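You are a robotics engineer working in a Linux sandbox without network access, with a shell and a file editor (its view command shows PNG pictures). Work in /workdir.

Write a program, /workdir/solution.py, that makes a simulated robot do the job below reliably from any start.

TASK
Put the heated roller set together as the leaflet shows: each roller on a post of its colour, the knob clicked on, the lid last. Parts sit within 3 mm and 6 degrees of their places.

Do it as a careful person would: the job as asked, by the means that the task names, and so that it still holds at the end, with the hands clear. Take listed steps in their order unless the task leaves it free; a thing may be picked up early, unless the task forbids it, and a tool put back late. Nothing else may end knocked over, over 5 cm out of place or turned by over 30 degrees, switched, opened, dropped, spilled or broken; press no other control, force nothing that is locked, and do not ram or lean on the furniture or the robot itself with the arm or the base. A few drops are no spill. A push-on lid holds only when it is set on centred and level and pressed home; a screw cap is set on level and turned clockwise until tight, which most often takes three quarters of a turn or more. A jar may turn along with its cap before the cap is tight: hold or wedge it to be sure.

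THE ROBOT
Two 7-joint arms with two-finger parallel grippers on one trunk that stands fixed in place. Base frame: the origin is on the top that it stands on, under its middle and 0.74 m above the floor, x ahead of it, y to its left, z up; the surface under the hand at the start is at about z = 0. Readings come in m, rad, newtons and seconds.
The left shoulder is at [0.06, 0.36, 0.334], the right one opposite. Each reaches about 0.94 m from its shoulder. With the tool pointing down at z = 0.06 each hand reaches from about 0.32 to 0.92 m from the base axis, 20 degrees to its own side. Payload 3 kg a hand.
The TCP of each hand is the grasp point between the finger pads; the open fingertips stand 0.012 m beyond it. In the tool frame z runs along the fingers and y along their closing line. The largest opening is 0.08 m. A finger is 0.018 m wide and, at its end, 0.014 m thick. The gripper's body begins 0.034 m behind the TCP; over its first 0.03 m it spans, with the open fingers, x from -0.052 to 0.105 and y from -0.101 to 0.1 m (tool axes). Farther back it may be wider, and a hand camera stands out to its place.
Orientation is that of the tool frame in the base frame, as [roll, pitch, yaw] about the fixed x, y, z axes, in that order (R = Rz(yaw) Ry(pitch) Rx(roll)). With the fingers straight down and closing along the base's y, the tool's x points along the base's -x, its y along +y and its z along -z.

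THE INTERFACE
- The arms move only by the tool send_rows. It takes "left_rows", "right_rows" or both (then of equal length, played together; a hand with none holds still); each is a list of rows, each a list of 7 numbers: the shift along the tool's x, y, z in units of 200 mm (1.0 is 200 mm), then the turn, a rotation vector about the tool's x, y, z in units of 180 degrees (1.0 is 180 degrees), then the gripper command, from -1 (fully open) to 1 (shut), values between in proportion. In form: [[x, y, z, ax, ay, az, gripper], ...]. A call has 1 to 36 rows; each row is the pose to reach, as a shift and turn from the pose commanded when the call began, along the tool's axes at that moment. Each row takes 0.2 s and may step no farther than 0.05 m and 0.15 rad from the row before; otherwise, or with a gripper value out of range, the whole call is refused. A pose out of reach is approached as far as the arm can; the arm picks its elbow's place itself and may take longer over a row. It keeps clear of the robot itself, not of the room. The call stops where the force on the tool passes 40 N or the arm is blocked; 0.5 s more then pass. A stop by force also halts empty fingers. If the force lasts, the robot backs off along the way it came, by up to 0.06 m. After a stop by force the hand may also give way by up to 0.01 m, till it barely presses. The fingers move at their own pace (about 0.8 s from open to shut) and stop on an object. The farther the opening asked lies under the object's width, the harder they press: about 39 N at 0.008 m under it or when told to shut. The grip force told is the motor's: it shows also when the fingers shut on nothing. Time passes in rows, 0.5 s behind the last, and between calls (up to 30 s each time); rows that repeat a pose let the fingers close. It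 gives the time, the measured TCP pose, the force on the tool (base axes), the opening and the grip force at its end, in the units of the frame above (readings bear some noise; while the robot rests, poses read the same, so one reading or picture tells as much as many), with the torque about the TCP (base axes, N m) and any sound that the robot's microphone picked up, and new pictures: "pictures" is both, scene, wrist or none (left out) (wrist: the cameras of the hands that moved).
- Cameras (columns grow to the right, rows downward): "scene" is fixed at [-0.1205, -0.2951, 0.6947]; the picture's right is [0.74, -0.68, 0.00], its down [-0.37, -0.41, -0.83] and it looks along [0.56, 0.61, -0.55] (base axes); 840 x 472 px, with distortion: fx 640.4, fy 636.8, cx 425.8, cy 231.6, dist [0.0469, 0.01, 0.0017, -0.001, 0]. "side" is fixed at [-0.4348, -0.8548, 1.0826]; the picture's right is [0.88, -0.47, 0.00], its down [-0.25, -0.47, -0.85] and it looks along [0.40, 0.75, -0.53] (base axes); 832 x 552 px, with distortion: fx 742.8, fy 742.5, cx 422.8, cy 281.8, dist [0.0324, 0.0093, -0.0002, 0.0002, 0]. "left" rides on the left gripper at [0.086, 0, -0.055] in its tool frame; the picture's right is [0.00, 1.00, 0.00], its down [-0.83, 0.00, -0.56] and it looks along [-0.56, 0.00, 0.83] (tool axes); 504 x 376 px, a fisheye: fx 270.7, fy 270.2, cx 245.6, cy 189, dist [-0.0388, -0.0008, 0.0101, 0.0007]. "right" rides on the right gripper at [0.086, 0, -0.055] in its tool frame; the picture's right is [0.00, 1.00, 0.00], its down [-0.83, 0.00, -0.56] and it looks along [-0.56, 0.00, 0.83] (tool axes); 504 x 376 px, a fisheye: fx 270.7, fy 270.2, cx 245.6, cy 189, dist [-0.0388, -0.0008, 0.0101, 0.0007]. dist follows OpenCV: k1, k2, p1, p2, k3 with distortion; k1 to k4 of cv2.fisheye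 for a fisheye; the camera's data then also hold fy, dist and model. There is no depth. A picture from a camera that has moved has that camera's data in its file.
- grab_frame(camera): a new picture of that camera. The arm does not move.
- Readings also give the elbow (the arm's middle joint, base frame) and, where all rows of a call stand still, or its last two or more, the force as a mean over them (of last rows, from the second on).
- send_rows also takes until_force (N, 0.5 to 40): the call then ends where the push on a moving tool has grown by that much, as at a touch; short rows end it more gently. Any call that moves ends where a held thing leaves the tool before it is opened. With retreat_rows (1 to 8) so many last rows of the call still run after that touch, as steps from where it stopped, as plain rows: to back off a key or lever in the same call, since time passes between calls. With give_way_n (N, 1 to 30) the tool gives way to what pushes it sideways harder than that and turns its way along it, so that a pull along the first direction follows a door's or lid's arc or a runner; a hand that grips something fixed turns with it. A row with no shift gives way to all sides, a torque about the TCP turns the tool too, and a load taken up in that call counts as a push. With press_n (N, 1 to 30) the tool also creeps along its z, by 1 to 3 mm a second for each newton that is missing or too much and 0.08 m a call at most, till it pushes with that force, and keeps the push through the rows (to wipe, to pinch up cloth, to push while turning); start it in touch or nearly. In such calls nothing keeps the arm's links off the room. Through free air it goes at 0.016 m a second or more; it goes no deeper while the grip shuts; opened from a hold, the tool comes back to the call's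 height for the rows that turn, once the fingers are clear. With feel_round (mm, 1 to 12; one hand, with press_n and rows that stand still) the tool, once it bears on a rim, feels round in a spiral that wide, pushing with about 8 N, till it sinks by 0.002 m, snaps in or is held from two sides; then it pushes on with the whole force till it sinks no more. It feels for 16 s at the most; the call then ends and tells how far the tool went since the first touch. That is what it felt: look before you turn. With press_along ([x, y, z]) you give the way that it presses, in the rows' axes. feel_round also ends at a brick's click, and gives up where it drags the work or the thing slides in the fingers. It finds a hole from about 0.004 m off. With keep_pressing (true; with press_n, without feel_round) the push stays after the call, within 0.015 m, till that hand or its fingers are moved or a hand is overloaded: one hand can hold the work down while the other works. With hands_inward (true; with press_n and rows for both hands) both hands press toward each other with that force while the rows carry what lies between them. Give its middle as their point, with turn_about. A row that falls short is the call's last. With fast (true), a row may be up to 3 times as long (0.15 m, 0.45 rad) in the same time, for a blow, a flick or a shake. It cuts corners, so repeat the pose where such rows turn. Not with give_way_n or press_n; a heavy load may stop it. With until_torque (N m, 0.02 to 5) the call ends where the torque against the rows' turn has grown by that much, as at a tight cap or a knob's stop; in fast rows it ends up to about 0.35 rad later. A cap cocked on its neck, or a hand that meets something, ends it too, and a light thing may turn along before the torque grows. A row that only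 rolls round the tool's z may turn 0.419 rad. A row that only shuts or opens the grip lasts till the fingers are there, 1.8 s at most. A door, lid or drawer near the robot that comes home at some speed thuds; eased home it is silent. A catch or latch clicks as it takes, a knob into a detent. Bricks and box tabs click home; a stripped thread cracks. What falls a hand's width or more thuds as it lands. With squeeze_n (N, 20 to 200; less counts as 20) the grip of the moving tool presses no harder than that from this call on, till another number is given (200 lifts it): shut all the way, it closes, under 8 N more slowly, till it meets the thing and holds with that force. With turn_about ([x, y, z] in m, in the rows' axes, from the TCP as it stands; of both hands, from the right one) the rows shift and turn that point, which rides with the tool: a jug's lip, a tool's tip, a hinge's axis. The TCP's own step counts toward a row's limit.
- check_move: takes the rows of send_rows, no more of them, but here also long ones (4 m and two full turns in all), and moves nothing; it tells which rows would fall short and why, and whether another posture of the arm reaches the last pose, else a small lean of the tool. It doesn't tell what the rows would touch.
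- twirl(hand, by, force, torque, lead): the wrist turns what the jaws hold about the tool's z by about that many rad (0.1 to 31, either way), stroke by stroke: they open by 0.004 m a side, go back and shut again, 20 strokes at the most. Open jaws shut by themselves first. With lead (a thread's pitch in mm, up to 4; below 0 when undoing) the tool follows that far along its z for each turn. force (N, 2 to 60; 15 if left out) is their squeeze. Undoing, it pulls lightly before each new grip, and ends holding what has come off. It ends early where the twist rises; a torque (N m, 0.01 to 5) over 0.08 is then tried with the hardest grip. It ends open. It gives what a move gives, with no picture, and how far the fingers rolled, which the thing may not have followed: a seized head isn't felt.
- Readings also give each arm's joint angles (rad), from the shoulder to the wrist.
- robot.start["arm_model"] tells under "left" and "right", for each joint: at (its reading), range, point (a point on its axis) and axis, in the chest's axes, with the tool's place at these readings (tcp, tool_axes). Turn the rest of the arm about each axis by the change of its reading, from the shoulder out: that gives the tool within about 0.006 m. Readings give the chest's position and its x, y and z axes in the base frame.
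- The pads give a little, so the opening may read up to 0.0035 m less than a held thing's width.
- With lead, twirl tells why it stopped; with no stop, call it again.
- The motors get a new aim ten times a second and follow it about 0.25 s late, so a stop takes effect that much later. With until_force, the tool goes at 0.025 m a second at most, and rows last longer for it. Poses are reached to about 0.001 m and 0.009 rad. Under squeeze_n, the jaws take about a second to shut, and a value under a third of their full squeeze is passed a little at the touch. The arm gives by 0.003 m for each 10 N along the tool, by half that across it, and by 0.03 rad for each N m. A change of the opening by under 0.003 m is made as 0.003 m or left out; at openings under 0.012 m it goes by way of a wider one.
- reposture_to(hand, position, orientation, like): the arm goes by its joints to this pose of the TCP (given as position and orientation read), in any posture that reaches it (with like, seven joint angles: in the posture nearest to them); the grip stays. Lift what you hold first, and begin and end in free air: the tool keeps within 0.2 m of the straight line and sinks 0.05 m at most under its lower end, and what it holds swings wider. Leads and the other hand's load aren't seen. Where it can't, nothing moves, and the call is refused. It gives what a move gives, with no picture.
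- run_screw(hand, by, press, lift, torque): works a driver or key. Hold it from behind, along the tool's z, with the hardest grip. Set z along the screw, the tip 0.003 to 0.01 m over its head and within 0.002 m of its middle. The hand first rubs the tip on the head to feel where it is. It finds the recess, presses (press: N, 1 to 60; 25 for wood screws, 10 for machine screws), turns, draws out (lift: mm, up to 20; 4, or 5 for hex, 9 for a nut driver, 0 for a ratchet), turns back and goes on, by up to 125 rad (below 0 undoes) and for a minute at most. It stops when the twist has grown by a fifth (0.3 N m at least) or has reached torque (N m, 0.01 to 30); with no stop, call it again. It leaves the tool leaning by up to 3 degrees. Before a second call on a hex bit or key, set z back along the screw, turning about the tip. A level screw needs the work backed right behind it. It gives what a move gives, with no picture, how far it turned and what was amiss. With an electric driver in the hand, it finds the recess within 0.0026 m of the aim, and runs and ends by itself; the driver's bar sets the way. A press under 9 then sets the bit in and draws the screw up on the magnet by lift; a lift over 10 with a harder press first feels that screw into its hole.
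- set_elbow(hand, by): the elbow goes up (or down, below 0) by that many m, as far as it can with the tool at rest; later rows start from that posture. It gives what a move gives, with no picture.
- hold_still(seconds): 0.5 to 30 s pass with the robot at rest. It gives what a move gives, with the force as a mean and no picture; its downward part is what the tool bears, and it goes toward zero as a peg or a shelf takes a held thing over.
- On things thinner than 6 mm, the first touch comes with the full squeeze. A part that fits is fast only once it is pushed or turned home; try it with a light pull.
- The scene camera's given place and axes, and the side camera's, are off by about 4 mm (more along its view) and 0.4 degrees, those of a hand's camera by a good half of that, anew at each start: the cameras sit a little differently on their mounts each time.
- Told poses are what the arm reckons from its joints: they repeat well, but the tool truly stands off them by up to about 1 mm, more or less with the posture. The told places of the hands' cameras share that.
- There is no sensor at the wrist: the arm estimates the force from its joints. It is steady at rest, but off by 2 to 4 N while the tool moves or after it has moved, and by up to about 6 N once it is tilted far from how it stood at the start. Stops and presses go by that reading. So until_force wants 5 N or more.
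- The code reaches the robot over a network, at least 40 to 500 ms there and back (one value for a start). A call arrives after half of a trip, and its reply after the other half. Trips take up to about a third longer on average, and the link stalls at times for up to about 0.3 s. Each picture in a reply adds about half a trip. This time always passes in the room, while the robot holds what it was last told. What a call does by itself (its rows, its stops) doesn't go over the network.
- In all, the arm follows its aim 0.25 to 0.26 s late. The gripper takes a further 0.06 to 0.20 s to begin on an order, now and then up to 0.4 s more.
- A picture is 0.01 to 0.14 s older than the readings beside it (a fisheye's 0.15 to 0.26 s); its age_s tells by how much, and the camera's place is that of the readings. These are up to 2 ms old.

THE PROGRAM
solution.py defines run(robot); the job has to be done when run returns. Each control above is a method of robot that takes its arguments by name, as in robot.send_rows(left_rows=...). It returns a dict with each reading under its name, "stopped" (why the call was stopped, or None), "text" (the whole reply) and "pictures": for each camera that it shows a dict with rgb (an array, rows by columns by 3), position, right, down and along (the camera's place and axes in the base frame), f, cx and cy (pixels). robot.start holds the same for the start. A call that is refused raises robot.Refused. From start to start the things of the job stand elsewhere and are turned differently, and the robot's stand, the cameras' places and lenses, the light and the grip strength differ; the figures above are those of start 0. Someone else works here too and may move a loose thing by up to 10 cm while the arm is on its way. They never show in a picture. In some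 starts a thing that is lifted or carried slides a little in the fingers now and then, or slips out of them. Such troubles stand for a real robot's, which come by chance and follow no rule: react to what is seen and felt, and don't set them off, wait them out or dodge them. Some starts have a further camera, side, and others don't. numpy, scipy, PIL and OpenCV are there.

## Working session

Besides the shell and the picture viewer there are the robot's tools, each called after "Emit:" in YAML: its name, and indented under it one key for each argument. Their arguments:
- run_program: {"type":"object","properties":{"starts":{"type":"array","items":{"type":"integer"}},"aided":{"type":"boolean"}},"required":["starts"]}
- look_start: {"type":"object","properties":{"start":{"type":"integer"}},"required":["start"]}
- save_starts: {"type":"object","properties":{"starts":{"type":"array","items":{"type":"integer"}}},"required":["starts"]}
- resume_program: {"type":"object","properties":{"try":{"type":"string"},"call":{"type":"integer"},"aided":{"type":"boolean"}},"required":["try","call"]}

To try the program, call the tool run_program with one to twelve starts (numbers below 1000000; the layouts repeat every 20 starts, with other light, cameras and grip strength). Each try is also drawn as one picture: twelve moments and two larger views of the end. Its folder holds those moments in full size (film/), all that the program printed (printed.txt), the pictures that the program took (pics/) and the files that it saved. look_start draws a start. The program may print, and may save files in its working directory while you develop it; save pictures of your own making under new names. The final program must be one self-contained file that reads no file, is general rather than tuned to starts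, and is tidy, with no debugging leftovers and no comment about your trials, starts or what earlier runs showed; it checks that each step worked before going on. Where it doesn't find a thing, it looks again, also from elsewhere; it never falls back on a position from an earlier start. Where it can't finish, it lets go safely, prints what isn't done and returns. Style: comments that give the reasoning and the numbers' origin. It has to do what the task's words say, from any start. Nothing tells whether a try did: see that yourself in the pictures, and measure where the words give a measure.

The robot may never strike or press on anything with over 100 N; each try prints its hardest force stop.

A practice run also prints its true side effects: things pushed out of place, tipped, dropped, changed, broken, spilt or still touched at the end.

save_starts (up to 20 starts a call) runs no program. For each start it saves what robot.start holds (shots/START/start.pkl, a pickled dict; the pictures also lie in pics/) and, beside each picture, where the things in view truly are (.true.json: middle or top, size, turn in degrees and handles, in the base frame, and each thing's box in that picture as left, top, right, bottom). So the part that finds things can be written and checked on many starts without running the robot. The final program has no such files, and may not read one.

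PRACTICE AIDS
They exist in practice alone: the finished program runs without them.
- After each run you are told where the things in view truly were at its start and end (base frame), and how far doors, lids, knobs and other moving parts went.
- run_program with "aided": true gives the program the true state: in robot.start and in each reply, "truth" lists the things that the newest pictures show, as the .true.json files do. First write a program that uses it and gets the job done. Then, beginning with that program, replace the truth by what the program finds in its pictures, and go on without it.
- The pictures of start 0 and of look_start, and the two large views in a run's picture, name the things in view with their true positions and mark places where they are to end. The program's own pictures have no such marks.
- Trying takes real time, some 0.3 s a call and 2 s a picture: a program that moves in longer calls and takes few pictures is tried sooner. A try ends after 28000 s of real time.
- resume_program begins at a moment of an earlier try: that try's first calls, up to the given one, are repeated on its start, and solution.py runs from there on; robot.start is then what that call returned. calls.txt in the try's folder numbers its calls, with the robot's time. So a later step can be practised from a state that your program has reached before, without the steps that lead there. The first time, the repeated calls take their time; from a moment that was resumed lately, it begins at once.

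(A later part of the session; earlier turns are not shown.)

```bash
cd /workdir; ls; ls src dev runs; wc -l src/*; cat build.sh; cat src/a_geometry.py src/b_model.py
```

```text
build.sh
dev
pics
runs
shots
solution.py
src
start0
tmp
dev:
cam.py
clipsets.py
digest.py
geo.py
hooks.py
kin.py
lib0.py
looks.py
mont.py
off.py
probe.py
rect.py
resume.py
shape.py
stat.py
t_plan.py
tone.py

runs:
002_start9
003_start6
004_start6
005_start6
006_start6
007_start0
007_start3
007_start6
007_start9
008_start6
009_start20
009_start21
010_start22
010_start23
010_start24
010_start25
010_start26
010_start27
011_start25
012_start25
013_start28
013_start29
013_start30
014_start31
015_start31
016_start1
016_start10
016_start12
016_start14
016_start17
016_start2
016_start4
016_start5
016_start7
016_start8
017_start1
017_start12
017_start14
017_start17
017_start5
017_start7
018_start1
019_start1
020_start32
020_start33
020_start34
020_start35
021_start34
022_start36
022_start37
022_start38
022_start39
022_start40
022_start41
022_start42
022_start43
022_start44
022_start45

src:
a_geometry.py
b_model.py
c_vision.py
d_plan.py
e_arm.py
f_job.py
  132 src/a_geometry.py
  157 src/b_model.py
  232 src/c_vision.py
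  186 src/d_plan.py
   85 src/e_arm.py
  492 src/f_job.py
 1284 total
#!/bin/sh
cd /workdir
if [ "$1" = dev ]; then cat src/*.py dev/hooks.py > solution.py; else cat src/*.py > solution.py; fi
python3 -m py_compile solution.py && rm -rf __pycache__ && wc -l solution.py
"""Put the heated roller set together: rollers, clips, knob, tin and lid, in the leaflet's order.

The left hand does the work and its camera does the seeing. Every thing is a few convex
solids whose outline is fitted to the pictures. For each part the program picks a grip that
is free and in reach at both ends, or else sets the part down in the open to take it anew.
It looks before each grip, over each seat and after letting go, and feels each part home.
Whatever doesn't go as expected leads to a new look over the table and a new plan.
"""
import itertools
from operator import itemgetter

import cv2
import numpy as np
from scipy.spatial import ConvexHull
from scipy.spatial.transform import Rotation

MM = 1e-3
DEG = np.pi / 180
UP = np.array([0.0, 0.0, 1.0])
first = itemgetter(0)


class Trouble(Exception):
    """A step didn't work out."""


# ------------------------------------------------------------------ poses and solids

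def pose(position=(0, 0, 0), axes=np.eye(3)):
    T = np.eye(4)
    T[:3, :3], T[:3, 3] = axes, position
    return T


def turn(x=0.0, y=0.0, z=0.0):
    """The matrix of a rotation vector."""
    return cv2.Rodrigues(np.array([x, y, z], float))[0]


def twist(v):
    """The pose of a shift v[:3] with a rotation vector v[3:]."""
    return pose(v[:3], turn(*v[3:]))


def twist_of(T):
    return np.r_[T[:3, 3], Rotation.from_matrix(T[:3, :3]).as_rotvec()]


def inverse(T):
    return pose(-T[:3, :3].T @ T[:3, 3], T[:3, :3].T)


def moved(T, points):
    return points @ T[:3, :3].T + T[:3, 3]


def shifted(T, x=0.0, y=0.0, z=0.0):
    return pose(T[:3, 3] + (x, y, z), T[:3, :3])


def length(v):
    return np.linalg.norm(v, axis=-1)


def unit(v):
    return v / np.maximum(length(v), 1e-12)[..., None]


def spread(shifts_mm, turns_deg):
    """How far a pose may be off along and about its three axes."""
    return np.r_[np.multiply(shifts_mm, MM), np.multiply(turns_deg, DEG)]


class Solid:
    """A convex piece given by its corners in mm. If it has a look, its outline is
    followed in the pictures."""

    def __init__(self, corners, look=None):
        hull = ConvexHull(np.array(corners, float) * MM)
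        self.corners, self.look = hull.points[hull.vertices], look
        self.planes = np.unique(hull.equations.round(6), axis=0)
        self.centre = (hull.min_bound + hull.max_bound) / 2
        self.radius = length(self.corners - self.centre).max()

    def heights(self, T, points):
        """How far points lie outside each face, with the solid's frame at T."""
        return moved(inverse(T), points) @ self.planes[:, :3].T + self.planes[:, 3]

    def entry(self, T, eye, points, margin):
        """Where the rays from eye (0) through points (1) enter it; inf if they miss."""
        start = self.heights(T, eye) - margin
        fall = start - (self.heights(T, points) - margin)
        with np.errstate(divide="ignore", invalid="ignore"):
            cut = start / fall
        enter = np.where(fall >= 0, cut, 0).max(-1)
        leave = np.where(fall < 0, cut, np.inf).min(-1)
        return np.where(enter < leave, enter, np.inf)


def box(x, y, z):
    return list(itertools.product(x, y, z))


def rounded(x, y, z, radius):
    """Corners of a box with rounded edges."""
    ways = unit(np.array([way for way in box(*[(-1, 0, 1)] * 3) if any(way)]))
    inner = box(*[(low + radius, high - radius) for low, high in (x, y, z)])
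    return [corner + radius * way for corner in inner for way in ways]


def lathe(*rings, x=0.0, y=0.0):
    """Corners of a round piece with an upright axis, from (radius, z) pairs."""
    angles = np.arange(32) * np.pi / 16
    return [(x + r * np.cos(a), y + r * np.sin(a), z) for r, z in rings for a in angles]


def prism(half_length, profile, side=1):
    """Corners of a (y, z) profile drawn out along x."""
    return [(x, side * y, z) for x in (-half_length, half_length) for y, z in profile]


def walls(x, y, thickness, height):
    """Four walls round the rectangle x by y."""
    outer_x, outer_y = [(low - thickness, high + thickness) for low, high in (x, y)]
    return ([Solid(box((x[k], outer_x[k]), outer_y, (0, height))) for k in (0, 1)]
            + [Solid(box(outer_x, (y[k], outer_y[k]), (0, height))) for k in (0, 1)])


def skin(low, high, step):
    """Points all over the faces of a box."""
    points = np.array(box(*[np.linspace(a, b, int((b - a) / step) + 2) for a, b in zip(low, high)]))
    return points[np.any((points == low) | (points == high), axis=1)]


# ------------------------------------------------------------------ the hand

SHOULDER = np.array([0.06, 0.36, 0.334])
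DOWN = np.diag([-1.0, 1.0, -1.0])    # fingers down, the camera on the robot's side

# Boxes round the hand in mm, tool axes: palm, body, cable box, camera with bracket, last two links.
# They lie within the given spans of the gripper and are measured in the fixed cameras' pictures.
HAND = [((-22, -102, -55), (22, 102, -34)), ((-32, -102, -110), (32, 102, -55)),
        ((-53, -17, -84), (-30, 17, -49)), ((32, -15, -85), (108, 15, -52)),
        ((-44, -44, -150), (44, 44, -110)), ((-55, -55, -250), (55, 55, -150))]
# A finger's (y from the pad, z) profile in mm: the given tip, and the wider shank behind it.
FINGER = [[(0, 12), (14, 12), (14, -9), (0, -9)], [(0, -9), (14, -8), (25, -24), (25, -45), (0, -45)]]


def hand_axes(yaw, lean):
    """Fingers down, turned by yaw, and leaning away from the camera's side."""
    return turn(z=yaw) @ DOWN @ turn(y=lean)


def finger_solids(width):
    return [Solid(prism(9, np.add(profile, (width / 2 / MM, 0)), side))
            for profile in FINGER for side in (-1, 1)]


def hand_points(width):
    """Points on the hand, close enough that no post or rail passes between them.
    The body is only known roughly, so it gets 3 mm more."""
    tip = skin((-9, 0, -8), (9, 14, 12), 7)
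    shank = np.array([(x, y, z) for x in (-9, 0, 9) for y, z in ((19, -16), (25, -24), (25, -34), (5, -20))])
    finger = np.vstack([tip, shank]) + (0, width / 2 / MM, 0)
    body = [skin(np.subtract(low, 3), np.add(high, 3), 14 if high[2] > -53 else 25) for low, high in HAND]
    return np.vstack([finger, finger * (1, -1, 1), *body]) * MM


# ------------------------------------------------------------------ the set
# Sizes are in mm, from outlines fitted to close views and from the gripper's openings.

class Kind:
    """A sort of thing. A part's frame lies in the middle of its underside, z up.

    holds: how it can be gripped, best first: (turn of the closing line from y in degrees,
        width, largest lean from its z in degrees, points (across, up) to close on).
    falls: rotation vectors, in degrees, into the other poses in which it comes to rest.
    order: how many turns about z leave it the same. flips: it is the same upside down.
    shown: the share of its outline that usually shows as edges (less for gloss and pale on pale).
    """

    def __init__(self, name, solids, holds=(), falls=(), order=1, flips=False, shown=0.95):
        self.name, self.solids, self.round, self.shown = name, solids, order > 2, shown
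        self.corners = np.vstack([solid.corners for solid in solids])
        low, high = self.corners.min(0), self.corners.max(0)
        self.centre = (low + high) / 2
        self.twins = [pose(axes=turn(z=2 * np.pi * k / order)) for k in range(order)]
        if flips:
            self.twins += [pose((0, 0, low[2] + high[2]), turn(x=np.pi)) @ twin for twin in self.twins]
        self.rests = [np.eye(4)] + [self.resting(turn(*np.multiply(fall, DEG))) for fall in falls]
        if holds:
            self.points = skin(low, high, 10 * MM)
            self.grips, self.widths, self.costs = map(np.array, zip(*self.list_grips(holds)))

    def resting(self, axes):
        x, y, _ = axes @ self.centre
        return pose((-x, -y, -(self.corners @ axes[2]).min()), axes)

    def looks_round(self, rest):
        """Whether it is the same from all sides in that pose."""
        return self.round and abs(rest[2, 2]) > 0.95

    def list_grips(self, holds):
        """The tool's pose in the part's frame, the width and the cost of every grip."""
        sides = (0,) if self.round else (0, 180)
        for rank, (heading, width, most, points) in enumerate(holds):
            for (k, (across, up)), side, lean, (back, extra) in itertools.product(
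                    enumerate(points), sides, range(-most, most + 1, 5), ((4, 0), (8, 0.5), (0, 0.7))):
                axes = hand_axes((heading + side) * DEG, lean * DEG)
                grip = pose((turn(z=heading * DEG) @ (across, 0, up) - back * axes[:, 2]) * MM, axes)
                if moved(inverse(grip), self.corners)[:, 2].min() > -28 * MM:    # the palm is at -34
                    yield grip, width * MM, 3 * rank + k + extra


def roller(colour, flange, bore):
    """A ribbed core between two flanges; its ends show the dark bore. Held near the top,
    it leaves room for the fingers between its neighbours."""
    rings = [(flange - 0.7, 0, 62.2, colour), (flange, 0, 3.3, colour), (flange, 58.9, 62.2, colour),
             (bore, -0.2, 0, "dark"), (bore, 62.2, 62.4, "dark")]
    solids = [Solid(lathe((r, low), (r, high)), look) for r, low, high, look in rings]
    holds = [(0, 2 * flange, 90, [(0, 53), (0, 44), (0, 35)])]
    return Kind(colour + " roller", solids, holds, falls=[(90, 0, 0)], order=24, flips=True)


CLAW = [(4.7, 0), (7.7, 0), (12.3, 8.6), (12.5, 16.6), (11.6, 24), (5.5, 32), (3.8, 32), (3.6, 4)]
HINGE = [(0, 27), (4, 27), (4, 31), (0, 31)]
WING = [(2.5, 30), (4, 30), (9.5, 37.5), (9.5, 47), (7, 47)]

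PURPLE, TEAL, ORANGE = roller("purple", 17.7, 9.8), roller("teal", 14.7, 8.3), roller("orange", 12, 6.8)
CLIP = Kind("clip",
            [Solid(prism(half, profile, side), "brown")
             for half, profile in ((13, CLAW), (13, HINGE), (7.8, WING)) for side in (-1, 1)],
            [(0, 19, 60, [(0, 42), (0, 45)]), (90, 26, 180, [(0, 22), (7, 20), (-7, 20), (7, 12), (-7, 12)])],
            falls=[(0, 90, 0), (97, 0, 0), (180, 0, 0)], order=2, shown=0.85)
KNOB = Kind("knob",
            [Solid(lathe((13, 0), (13, 14.2), (11, 16)), "grey"), Solid(lathe((8, 16), (8, 16.2)), "light")],
            [(0, 26, 180, [(0, 13), (0, 9), (7, 9), (-7, 9)])], falls=[(90, 0, 0), (180, 0, 0)], order=24)
TIN = Kind("tin",    # its label is on top and reads from -x
           [Solid(rounded((-11.8, 11.8), (-26, 26), (0, 26.2), 1.7), "pink")],
           [(0, 52, 180, [(0, 21), (7, 18), (-7, 18), (7, 9), (-7, 9), (0, 5)]),
            (90, 23.6, 120, [(0, 19), (18, 15), (-18, 15)])],
           falls=[(90, 0, 0), (0, 90, 0), (0, -90, 0)])
LID = Kind("lid",    # it is clear, so only its handle is followed
           [Solid(box((-121, 121), (-65, 65), (0, 72))),
            Solid(rounded((-35, 35), (-8, 8), (72.3, 92.3), 3), "white")],
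           [(0, 16, 15, [(0, 85)])], order=2, shown=0.75)

# The base's frame lies in the middle of its deck, x pointing away from the control panel.
# Each post stands in a ring of its roller's colour and width.
BASE_HEIGHT = 40 * MM
POST_LINES = [(PURPLE, 65, 18, 8.5), (TEAL, 22, 15, 7), (ORANGE, -16, 12, 5.5)]    # x, radii of ring and post
POST_ROWS = (93, 46, -1, -48)
RAIL_Y, BAYS = -95.3, (69.5, 39.5, 9.5, -20.5)
BASE = Kind("base", [
    Solid(box((-99, 99), (-128, 128), (-40, 0))),
    *[Solid(lathe((ring, -0.1), (ring, 0), x=x, y=y), kind.solids[0].look)
      for kind, x, ring, _ in POST_LINES for y in POST_ROWS],
    *[Solid(lathe((post, 0), (post, 45), (post / 2, 50), x=x, y=y))
      for _, x, _, post in POST_LINES for y in POST_ROWS],
    Solid(box((-36, 85), (RAIL_Y - 3, RAIL_Y + 3), (0, 18))),
    Solid(box((-36, 85), (RAIL_Y - 3, RAIL_Y + 3), (19, 19.5)), "light"),    # the rail's top
    Solid(lathe((3.5, 0), (3, 2), x=-72), "red"),                            # lamp
    Solid(lathe((3, 0), (3, 8), x=-72, y=80)),                               # the knob's spindle
    *walls((-43.7, 91), (-122, 121), 3, 8),                                  # the lid's rim
    *walls((-85.5, -58.5), (-97.8, -42.8), 3, 8)])                           # the tin's pocket
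# Things to keep clear of: the leaflet leaning back by 30 degrees behind the base (base's frame),
# and the tab that each clip is laid out on (clip's frame).
LEAFLET = Kind("leaflet", [Solid([(x, y, z) for y in (-260, 240) for x, z in ((115, -52), (300, -52), (300, 268))])])
TAB = Kind("tab", [Solid(box((-12, 12), (-2, 2), (0, 10)))])

# Where the parts go in the base's frame, in the leaflet's order. The far bays are filled first
# so that the camera sees the rail ahead of each clip.
SEATS = [(kind, pose((x * MM, y * MM, 0), turn(z=yaw * DEG))) for kind, x, y, yaw in [
    *[(kind, x, y, 0) for kind, x, _, _ in POST_LINES for y in POST_ROWS],
    *[(CLIP, x, RAIL_Y, 0) for x in BAYS],
    (KNOB, -72, 80, 0), (TIN, -72, -70.3, 0), (LID, 23.8, 0, 90)]]


class Thing:
    def __init__(self, kind, T):
        self.kind, self.T = kind, T

    @property
    def pieces(self):
        return [(solid, self.T) for solid in self.kind.solids]

    @property
    def centre(self):
        return moved(self.T, self.kind.centre)
```

```bash
cd /workdir; cat src/c_vision.py
```

```text
# ------------------------------------------------------------------ seeing

def ramp(value, start, end):
    return np.clip((value - start) / (end - start), 0, 1)


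# Each look turns a pixel into a number that drops by about 1 at the thing's outline.
# L is log brightness, a = log(red/green), b = log(blue/green), so shade and exposure
# leave a and b alone. The ramps lie between the measured colours of the thing and of
# what surrounds it, with room for a colour cast of 0.1. Brown, grey and white are too
# near their surroundings for that and go by contrast alone.
LOOKS = {
    "purple": lambda L, a, b: ramp(a + b, .2, .6) * ramp(b, .1, .35),
    "teal": lambda L, a, b: ramp(a, -.12, -.5),
    "orange": lambda L, a, b: ramp(a, .2, .42) * ramp(a - b, .5, .9),
    "pink": lambda L, a, b: ramp(a + b, -.05, .2) * ramp(b, .35, .2) * ramp(a, .55, .4),
    "red": lambda L, a, b: ramp(a, .2, .7),
    "brown": lambda L, a, b: 2.5 * np.clip(np.minimum(a, -b), -.05, .4) - .7 * L,
    "grey": lambda L, a, b: -2 * np.clip(a - b, .05, .5) - .9 * L,
    "white": lambda L, a, b: -4 * np.clip(a - b, .05, .6) + 1.8 * L,
    "light": lambda L, a, b: 1.8 * L,
    "dark": lambda L, a, b: -1.8 * L,
    "tint": lambda L, a, b: a - b,
    "any": lambda L, a, b: np.dstack([1.5 * L, 1.5 * a, 1.2 * b]),
}
GLOSSY = ("brown",)    # these mirror what is round them, so any change of colour may be their edge


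class View:
    """A picture of the hand's fisheye, with the hand as it stood."""

    def __init__(self, picture, tool, width, mount):
        self.T = tool @ mount
        self.focal = np.array([picture["f"], picture["fy"]])
        self.middle = np.array([picture["cx"], picture["cy"]])
        self.dist = picture["dist"]
        self.tool = tool
        self.fingers = [(solid, tool) for solid in finger_solids(width)]
        self.rgb = cv2.GaussianBlur(np.float32(picture["rgb"]), (0, 0), 0.6)
        self.maps = {}

    @property
    def eye(self):
        return self.T[:3, 3]

    def map(self, look):
        if look not in self.maps:
            r, g, b = np.log(self.rgb + 6).transpose(2, 0, 1)    # 6 tames the grain in the dark
            self.maps[look] = LOOKS[look]((r + g + b) / 3, r - g, b - g)
        return self.maps[look]

    def project(self, points):
        q = moved(inverse(self.T), points)
        angle = np.arctan2(length(q[..., :2]), q[..., 2])
        radius = angle * np.polyval([*self.dist[::-1], 1], angle ** 2)
        return unit(q[..., :2]) * radius[..., None] * self.focal + self.middle

    def shows(self, points):
        """Inside the picture, the lens's circle (56 deg) and the gripper's edge (66 deg)."""
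        rays, pixels = unit(points - self.eye), self.project(points)
        inside = (pixels > 5) & (pixels < np.array(self.rgb.shape[1::-1]) - 6)
        return (inside.all(-1) & (rays @ self.T[:3, 2] > np.cos(56 * DEG))
                & (rays @ self.tool[:3, 2] > np.cos(66 * DEG)))

    def hidden(self, points, pieces, look, margin):
        """Points that lie behind one of the pieces, or before one of the given look."""
        hidden = np.zeros(len(points), bool)
        if not pieces or not len(points):
            return hidden
        rays = unit(points - self.eye)
        centres = np.array([moved(T, solid.centre) for solid, T in pieces]) - self.eye
        radii = np.array([solid.radius for solid, _ in pieces]) + 2 * MM
        near = (centres @ rays.T).max(1) ** 2 > length(centres) ** 2 - radii ** 2
        for solid, T in itertools.compress(pieces, near):
            behind = (1 - solid.entry(T, self.eye, points, margin)) * length(points - self.eye)
            hidden |= behind > (-np.inf if solid.look == look else 3 * MM)
        return hidden

    def sample(self, look, points, pieces):
        """The look's values at a grid of points, and where neither fingers nor pieces cover them."""
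        free = np.ones(self.rgb.shape[:2], np.uint8)
        for solid, T in self.fingers + pieces:
            outline = self.project(self.outline(solid, T)[0])
            if len(outline):
                cv2.fillPoly(free, [np.int32(outline.round())], 0)
        pixels = np.float32(self.project(points))
        free = cv2.remap(cv2.erode(free, np.ones((5, 5))), pixels, None, cv2.INTER_NEAREST)
        return cv2.remap(self.map(look), pixels, None, cv2.INTER_LINEAR), free * self.shows(points)

    def outline(self, solid, T):
        """Points about 3 pixels apart along a solid's outline, and the outward normals."""
        corners = moved(T, solid.corners)
        q = moved(inverse(self.T), corners)
        if q[:, 2].min() < 0.01:
            return np.zeros((0, 3)), np.zeros((0, 3))
        order = cv2.convexHull(np.float32(q[:, :2] / q[:, 2:]), returnPoints=False).ravel()
        loop = corners[np.r_[order, order[0]]]
        run = np.r_[0, np.cumsum(length(np.diff(unit(loop - self.eye), axis=0)))]
        at = np.linspace(0, run[-1], int(run[-1] * self.focal[0] / 3) + 4, endpoint=False)
        points = np.stack([np.interp(at, run, loop[:, k]) for k in range(3)], 1)
        sides = np.diff(loop, axis=0)[np.searchsorted(run, at, "right") - 1]
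        return points, unit(np.cross(sides, points - self.eye))

    def edges(self, thing, others, reach):
        """Look for the thing's edges within reach pixels of its visible outline.
        Gives the outline's points, the pixels that a metre's shift of each is worth,
        and how many pixels farther out the edge lies (nan where there is none)."""
        pieces = self.fingers + [piece for other in others for piece in other.pieces]
        found = [np.zeros((0, 7))]
        for solid, T in thing.pieces:
            if not solid.look:
                continue
            points, normals = self.outline(solid, T)
            keep = self.shows(points)
            own = [piece for piece in thing.pieces if piece[0] is not solid]
            keep[keep] = ~self.hidden(points[keep], own, solid.look, 0.1 * MM)
            keep[keep] = ~self.hidden(points[keep], pieces, solid.look, 1 * MM)
            if keep.any():
                points, normals = points[keep], normals[keep]
                pixel = (length(points - self.eye) / self.focal[0])[:, None]
                offsets = self.search(points, normals * pixel, solid.look, reach)
                found.append(np.c_[points, normals / pixel, offsets])
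        found = np.vstack(found)
        return found[:, :3], found[:, 3:6], found[:, 6]

    def search(self, points, steps, look, reach):
        offsets = np.arange(-reach - 3, reach + 3.1, 0.5)
        start = self.project(points)
        grid = np.float32(start[:, None] + offsets[:, None] * (self.project(points + steps) - start)[:, None])
        values = cv2.remap(self.map("any" if look in GLOSSY else look), grid, None, cv2.INTER_LINEAR,
                           borderMode=cv2.BORDER_REPLICATE)
        k = np.arange(6, len(offsets) - 6)
        drop = sum(values[:, k - j] - values[:, k + j] for j in (2, 3, 4)) / 3
        if look in GLOSSY:
            drop = np.minimum(length(drop), 0.6 + 0.2 * length(drop))
        best = np.argmax(drop * np.exp(-(offsets[k] / (1.5 * reach)) ** 2), 1)
        rows = np.arange(len(points))
        # Blur mixes the plain colours linearly, so the edge is where the mix is half and half.
        colours = cv2.remap(self.rgb, grid, None, cv2.INTER_LINEAR)[rows[:, None], k[best, None] + np.arange(-5, 6)]
        outer = colours[:, -2:].mean(1, keepdims=True)
        span = colours[:, :2].mean(1, keepdims=True) - outer
        share = np.clip(((colours - outer) * span).sum(-1) / ((span ** 2).sum(-1) + 1e-6), -0.1, 1.1)
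        return np.where(drop[rows, best] > 0.25, offsets[k[best]] - 2.75 + share.sum(1) / 2, np.nan)


def lever(T, points, gains):
    """Pixels gained per twist of the frame T."""
    return np.c_[gains @ T[:3, :3], np.cross(points - T[:3, 3], gains) @ T[:3, :3]]


def fit(thing, views, others, frame, doubt, reaches=(7, 4, 3, 2), mount=None):
    """Move the thing until its outline lies on the edges in the views. It is expected
    within doubt (3 shifts, 3 turns) of where it is, in the given frame. With mount, the
    doubt about the camera's place on the hand, that place is fitted along.
    Gives the share of the outline that lies on edges, and its length in points."""
    start, cameras = inverse(frame) @ thing.T, [view.T for view in views]
    weight = np.diag(np.r_[doubt, np.full(6, 1e-9) if mount is None else mount] ** -2.0)
    state = np.zeros(12)
    for reach in reaches:
        rows, offsets = [], []
        for view in views:
            points, gains, found = view.edges(thing, others, reach)
            rows.append(np.c_[lever(frame @ twist(state[:6]), points, gains), -lever(view.T, points, gains)])
            offsets.append(found)
        rows, offsets = np.vstack(rows), np.concatenate(offsets)
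        seen, good = len(offsets), np.isfinite(offsets)
        rows, offsets, step = rows[good], offsets[good], np.zeros(12)
        for _ in range(5):
            # Stray edges fade out (Cauchy); neighbours err alike, so each counts as 1.5 pixels off.
            trust = rows.T / (1 + ((offsets - rows @ step) / (0.35 * reach)) ** 2) / 1.5 ** 2
            step = np.linalg.solve(trust @ rows + weight, trust @ offsets - weight @ state)
        state += step
        thing.T = frame @ twist(state[:6]) @ start
        for view, camera in zip(views, cameras):
            view.T = camera @ twist(state[6:])
    return np.sum(np.abs(offsets - rows @ step) < 1.3) / max(seen, 1), seen


def read_label(tin, views):
    """But for its label the tin is the same in eight poses. Turn it into the one in which the views
    show the word best. A face that no view shows counts as a poor match."""
    ink = cv2.putText(np.zeros((60, 200), np.uint8), "PINS", (10, 45), cv2.FONT_HERSHEY_SIMPLEX, 1.5, 255, 6)
    left, top, wide, high = cv2.boundingRect(ink)
    word = cv2.resize(np.float32(ink[top:top + high, left:left + wide]), (60, 19), interpolation=cv2.INTER_AREA)
    word = cv2.GaussianBlur(np.pad(word, 3), (0, 0), 1.5)    # 29.5 by 9.4 mm, two pixels to the mm
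    x, y = np.mgrid[8:-8:33j, 18.5:-18.5:75j]
    face = np.dstack([x, y, np.full_like(x, 26.2)]) * MM

    def legibility(T):
        facing = [view for view in views if unit(view.eye - moved(T, face[0, 0])) @ T[:3, 2] > 0.5]
        samples = [view.sample("dark", moved(T, face), []) for view in facing]
        scores = [cv2.matchTemplate(values, word, cv2.TM_CCOEFF_NORMED).max() for values, free in samples if free.all()]
        return np.mean(scores) if scores else 0.35

    middle = pose(TIN.centre)
    tin.T = max((tin.T @ middle @ pose(axes=turn(y=roll * DEG) @ turn(z=yaw * DEG)) @ inverse(middle)
                 for roll in (0, 90, -90, 180) for yaw in (0, 180)), key=legibility)


CELL = 3 * MM    # of the map on which things are sought; it covers what the left arm reaches ahead
CELLS = np.dstack(np.meshgrid(np.arange(0.08, 0.75, CELL), np.arange(-0.2, 1.0, CELL), indexing="ij"))


def likely_places(kind, rest, views, floor, known, count):
    """Where the thing may lie in that rest pose on the floor (heights over CELLS). The views are
    laid over each other at its height, where it stands out as a patch of its own shape."""
    pieces = [piece for thing in known for piece in thing.pieces if piece[0].look]
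    size = int(length(moved(rest, kind.corners)[:, :2]).max() / CELL) + 5
    yaws = np.linspace(0, 2 * np.pi, 1 if kind.looks_round(rest) else 2 * size, endpoint=False)
    scores = np.zeros((len(yaws), *floor.shape), np.float32)
    for look in {solid.look for solid in kind.solids} - {None, "dark"}:    # a bore is no patch
        shapes = [moved(rest, solid.corners) for solid in kind.solids if solid.look == look]
        points = np.dstack([CELLS, floor + np.vstack(shapes)[:, 2].mean()])
        total, weight = np.zeros((2, *floor.shape), np.float32)
        for view in views:
            values, free = view.sample(look, points, pieces)
            around = [cv2.blur(np.float32(layer), (41, 41)) for layer in (values * free, free)]
            total += free * (values - around[0] / (around[1] + 1e-6))    # exposures differ
            weight += free
        for score, yaw in zip(scores, yaws):
            patch = np.zeros((2 * size + 1,) * 2, np.float32)
            for shape in shapes:
                outline = np.int32(((shape @ turn(z=yaw).T)[:, 1::-1] / CELL + size).round())
                cv2.fillConvexPoly(patch, cv2.convexHull(outline), 1)
            ring = cv2.dilate(patch, np.ones((7, 7))) - patch
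            score += cv2.filter2D(total / (weight + 0.5), -1, patch / patch.sum() - ring / ring.sum())
    best = scores.max(0)
    peaks = np.argwhere((best == cv2.dilate(best, np.ones((9, 9)))) & (best > 0.1))
    peaks = sorted(map(tuple, peaks), key=lambda cell: -best[cell])[:count]
    return [pose((*CELLS[cell], floor[cell]), turn(z=yaws[scores[:, cell[0], cell[1]].argmax()])) for cell in peaks]
```

```bash
cd /workdir; cat src/d_plan.py src/e_arm.py
```

```text
# ------------------------------------------------------------------ planning

APPROACH_GAP = 10 * MM    # the fingers come down this much wider than the part
RELEASE_GAP = 5 * MM      # and leave it with this much, to stay off its neighbours
CRUISE = 0.18             # at this height of the tool a held part clears the set
STOP_COST = 8             # setting a part down to take it anew is as bad as a very awkward grip


class Relief:
    """The height of some solids as a map. The hand goes straight down and up, so the way to
    a pose is free if the hand stands above the map there."""

    CORNER, SHAPE, STEP = np.array([-0.15, -0.35]), (700, 1000), 1.5 * MM

    def __init__(self, pieces):
        heights, sky = np.zeros(self.SHAPE, np.float32), np.array([0.4, 0.4, 1000])
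        for solid, T in pieces:
            cells = np.array(self.cells(moved(T, solid.corners)))
            window = tuple(slice(low, high + 1) for low, high in zip(cells.min(1), cells.max(1)))
            xy = np.dstack(np.mgrid[window]) * self.STEP + self.CORNER
            tops = (1 - solid.entry(T, sky, np.dstack([xy, 0 * xy[..., 0]]), 0)) * sky[2]
            heights[window] = np.maximum(heights[window], tops)
        self.widened = {0: heights}

    def cells(self, points):
        cells = np.clip((points[..., :2] - self.CORNER) / self.STEP + 0.5, 0, np.subtract(self.SHAPE, 1))
        return cells[..., 0].astype(int), cells[..., 1].astype(int)

    def heights(self, points, margin=0):
        """The greatest height within margin of each point."""
        if margin not in self.widened:
            disc = cv2.getStructuringElement(cv2.MORPH_ELLIPSE, (2 * round(margin / self.STEP) + 1,) * 2)
            self.widened[margin] = cv2.dilate(self.widened[0], disc)
        return self.widened[margin][self.cells(points)]

    def room(self, poses, points, margin):
        """How far a body made of these points could sink from each of the poses."""
        rooms = [np.zeros(0)]
        for k in range(0, len(poses), 300):
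            some = np.array(poses[k:k + 300])
            places = points @ some[:, :3, :3].transpose(0, 2, 1) + some[:, None, :3, 3]
            rooms.append((places[..., 2] - self.heights(places, margin)).min(1))
        return np.concatenate(rooms)


def lifted(tools, level):
    """The same poses, raised to that height where they are under it."""
    tools = np.array(tools)
    tools[..., 2, 3] = np.maximum(tools[..., 2, 3], level)
    return tools


def wrist_of(tools):
    """The wrist lies 0.207 m behind the TCP and 0.088 m aside, toward the shoulder (arm model)."""
    along = tools[..., :3, 2]
    point = tools[..., :3, 3] - 0.207 * along
    toward = SHOULDER - point
    return point + 0.088 * unit(toward - along * (toward * along).sum(-1, keepdims=True))


def slack(tools):
    """How far the wrist is from where the elbow is folded shut or stretched (elbow's range)."""
    distance = length(wrist_of(tools) - SHOULDER)
    return np.minimum(distance - 0.222, 0.68 - distance)


def bearings(tools):
    """The direction from the shoulder, and the hand's turn from it as the last joint makes it."""
    out = tools[..., :3, 3] - SHOULDER
    azimuth = np.arctan2(out[..., 1], out[..., 0])
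    yaw = np.arctan2(-tools[..., 0, 1], tools[..., 1, 1])
    return azimuth, (yaw - azimuth + 225 * DEG) % (360 * DEG) - 225 * DEG


def line(start, end, step):
    """Poses from start to end, at most step or 0.12 rad apart (a row may turn 0.15 rad)."""
    way = twist_of(inverse(start) @ end)
    count = int(max(length(way[:3]) / step, length(way[3:]) / 0.12)) + 1
    return [start @ twist(way * k / count) for k in range(1, count + 1)]


def arc(start, end):
    """Tool poses from start to end round the shoulder, bulging out where the arm would fold up."""
    def polar(T):
        azimuth, spin = bearings(T)
        lean = twist_of(pose(axes=hand_axes(azimuth + spin, 0).T @ T[:3, :3]))[3:]
        return np.r_[azimuth, spin, length((T[:3, 3] - SHOULDER)[:2]), T[2, 3], lean]

    a, b = polar(start), polar(end)
    change = np.abs((b - a) * (1, 0.5, 3, 0, 1, 1, 1)).max()
    poses = []
    for share in np.linspace(0, 1, min(int(change / 0.1) + 2, 13))[1:-1]:
        azimuth, spin, radius, z, *lean = a + share * (b - a)
        out = np.array([np.cos(azimuth), np.sin(azimuth), 0])
        T = pose(SHOULDER * (1, 1, 0) + radius * out + z * UP, hand_axes(azimuth + spin, 0) @ turn(*lean))
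        while slack(T) < 0.04 * np.sin(np.pi * share) * min(change, 1) and radius < 0.5:
            T, radius = shifted(T, *(3 * MM * out)), radius + 3 * MM
        poses.append(T)
    return [start, *poses, end]


def flight(start, end, relief, points, lowest):
    """From over start to over end, as low as clears everything and keeps the points over lowest.
    The clearance allows for a part that has slid in the fingers."""
    level = 0
    for _ in range(3):    # the arc changes with its height
        poses = arc(*lifted([start, end], level))
        dense = np.array(poses[:1] + [T for a, b in zip(poses, poses[1:]) for T in line(a, b, 10 * MM)])
        heights = dense[:, 2, 3] - relief.room(dense, points, 12 * MM) + 14 * MM
        level = max(level, heights.max(), lowest - (dense[:, 2, :3] @ points.T).min())
    return list(lifted(poses, level))


def grip_costs(kind, places, relief, gap, barred):
    """For each place of a part and each grip, how awkward the hand stands; inf if it can't."""
    tools = np.array(places)[:, None] @ kind.grips
    lean, spin = np.arccos(np.clip(-tools[..., 2, 2], -1, 1)), bearings(tools)[1]
    costs = (lean / (25 * DEG)) ** 2 + ((spin + 15 * DEG) / (100 * DEG)) ** 2
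    # The fingers pass the part only if they are level. The last joint turns from -209 to 119 degrees.
    fine = (lean < 62 * DEG) & (np.abs(tools[..., 2, 1]) < 0.3) & (np.abs(spin + 45 * DEG) < 150 * DEG)
    tools, costs = tools[fine], costs[fine]
    reach = np.min([slack(lifted(tools, level)) for level in np.linspace(0, CRUISE, 7)], axis=0)
    # By twisting, the arm gets a little nearer than that, which is a last resort.
    costs += 2 * ramp(reach, 0.025, 0) + 5 * (reach < 0) + 10 * ramp(reach, 0, -0.03)
    costs[(reach < -0.03) | (wrist_of(tools)[:, 2] < 0.17)] = np.inf    # the forearm stays over the set
    for T in barred:    # alike within 25 mm and 15 degrees
        costs[np.abs((tools - T) * (1, 1, 1, 10)).max((1, 2)) < 0.25] += 15
    widths = np.broadcast_to(kind.widths, fine.shape)[fine]
    for width in np.unique(widths):
        hand = hand_points(width + gap)
        # The room that the hand has aside and below in mm, and the fee for having less.
        for aside, below, fee in ((1.5, 1.5, np.inf), (3, 1.5, 6), (4.5, 3, 2), (9, 4, 1)):
            todo = np.flatnonzero((widths == width) & np.isfinite(costs))
            costs[todo[relief.room(tools[todo], hand, aside * MM) < below * MM]] += fee
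    table = np.full(fine.shape, np.inf)
    table[fine] = costs
    return table


class Move:
    """Take a part by a grip, seen as its twin, and bring it to a place."""

    def __init__(self, cost, part, twin, grip, place, final):
        self.cost, self.part, self.final = cost, part, final
        self.grip = twin @ part.kind.grips[grip]
        self.width = part.kind.widths[grip]
        self.origin, self.place = part.T, place @ inverse(twin)
        self.ends = [self.origin @ self.grip, self.place @ self.grip]


def cheapest(moves):
    return min(filter(None, moves), key=lambda move: move.cost, default=None)


def plan(part, seat, relief, spots, barred):
    """The best first move toward the seat. Without spots it is straight there, by a grip that suits
    both ends. With them it is to a spot, in a pose from which the part can go on (set upright, say);
    with no seat, any pose will do."""
    kind = part.kind
    twins = kind.twins if kind.round else kind.twins[:1]    # the other grips are listed from both sides
    here = grip_costs(kind, [part.T @ twin for twin in twins], relief, APPROACH_GAP, barred) + kind.costs
    if np.isinf(here).all():
        return None

    def best(places, costs):
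        totals = here.min(0) + costs
        place, grip = np.unravel_index(totals.argmin(), totals.shape)
        if np.isfinite(totals[place, grip]):
            return Move(totals[place, grip], part, twins[here[:, grip].argmin()], grip, places[place], not spots)

    seats = [] if seat is None else [seat @ twin for twin in kind.twins]
    finish = grip_costs(kind, seats, relief, RELEASE_GAP, barred) if seats else np.zeros((1, 1))
    if not spots:
        return best(seats, finish) if seats else None
    for rests in (kind.rests[:1], kind.rests):
        places = [pose(spot, turn(z=yaw * DEG)) @ rest for spot in spots for yaw in range(0, 360, 30) for rest in rests]
        table = grip_costs(kind, places, relief, APPROACH_GAP, barred)
        table[relief.room(places, kind.points, 12 * MM) < -1 * MM] = np.inf
        onward = finish
        for _ in range(2):    # a part that lies upside down takes two stops
            onward = table + (table + kind.costs + onward.min(0)).min(1, keepdims=True) + STOP_COST
            move = best(places, onward)
            if move:
                return move


# ------------------------------------------------------------------ moving

class Arm:
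    """Rows count from the commanded pose. They are worked out from the measured one, so a
    second, short move to the same pose takes out the servo's error."""

    def __init__(self, robot, side):
        self.robot, self.side = robot, side
        self.opening = 0.08
        self.holding = None    # the width of what is in the fingers
        self.clicked = False   # something was heard to snap home
        self.read(robot.start)

    def read(self, reply):
        self.reply = reply
        axes = Rotation.from_euler("xyz", reply[self.side + "_orientation"]).as_matrix()
        self.tool = pose(reply[self.side + "_position"], axes)
        self.width = reply[self.side + "_width"]
        sounds = reply["text"].partition("heard")[2]
        self.clicked |= "snap" in sounds or "click" in sounds

    def rows(self, poses):
        ways = [twist_of(inverse(self.tool) @ T) for T in poses]
        grip = float(np.clip(1 - self.opening / 0.04, -1, 1))
        return {self.side + "_rows": [[*(way[:3] / 0.2).tolist(), *(way[3:] / np.pi).tolist(), grip] for way in ways]}

    def send(self, poses, **options):
        """Play some poses. Tells whether a touch ended them."""
        self.read(self.robot.send_rows(**self.rows(poses), **options))
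        stopped = self.reply["stopped"]
        if self.holding and ("left the tool" in (stopped or "") or self.width < self.holding - 5 * MM):
            self.holding = None
            raise Trouble("the part slipped out of the fingers")
        if stopped and "until_force" not in options:
            raise Trouble(stopped)
        miss = twist_of(inverse(self.tool) @ poses[-1])
        if not stopped and (length(miss[:3]) > 10 * MM or length(miss[3:]) > 5 * DEG):
            raise Trouble("the arm fell short")
        return bool(stopped)

    def follow(self, poses, step=30 * MM, **options):
        """Pass through the poses, in calls that stay under half a turn."""
        for _ in range(20):
            steps = [(k, T) for k, ends in enumerate(zip([self.tool] + poses, poses)) for T in line(*ends, step)]
            most = 36 if options else 24
            touched = self.send([T for _, T in steps[:most]], **options)
            if touched or len(steps) <= most:
                return touched
            poses = poses[steps[most][0]:]
        raise Trouble("the arm doesn't arrive")

    def go(self, target, step=20 * MM):
        self.follow([target], step)

    def feel(self, target, force, step):
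        """Go until something pushes back. Short steps make a soft touch."""
        return self.follow([target], step, until_force=force)

    def grip(self, opening):
        self.opening, self.holding = opening, None
        self.send([self.tool])

    def picture(self):
        """The fisheye's picture is up to 0.26 s old, so rest before it is taken."""
        self.send([self.tool], pictures="wrist")
        return self.reply["pictures"][self.side]

    def reaches(self, poses):
        return "every row is in reach" in self.robot.check_move(**self.rows(poses))["text"]

    @property
    def twisted(self):
        """The arm picks its elbow as it goes; the two roll joints can wind up toward their limits."""
        joints = self.reply[self.side + "_joint angles"]
        return max(abs(joints[2]), abs(joints[4])) > 0.9

    def untwist(self):
        """Take the posture with both roll joints straight, where the tool stands."""
        azimuth = float(bearings(self.tool)[0])
        self.read(self.robot.reposture_to(
            hand=self.side, position=self.tool[:3, 3].tolist(),
            orientation=Rotation.from_matrix(self.tool[:3, :3]).as_euler("xyz").tolist(),
            like=[-azimuth, -0.5, 0, 2.75, 0, 0.85, 0]))
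```

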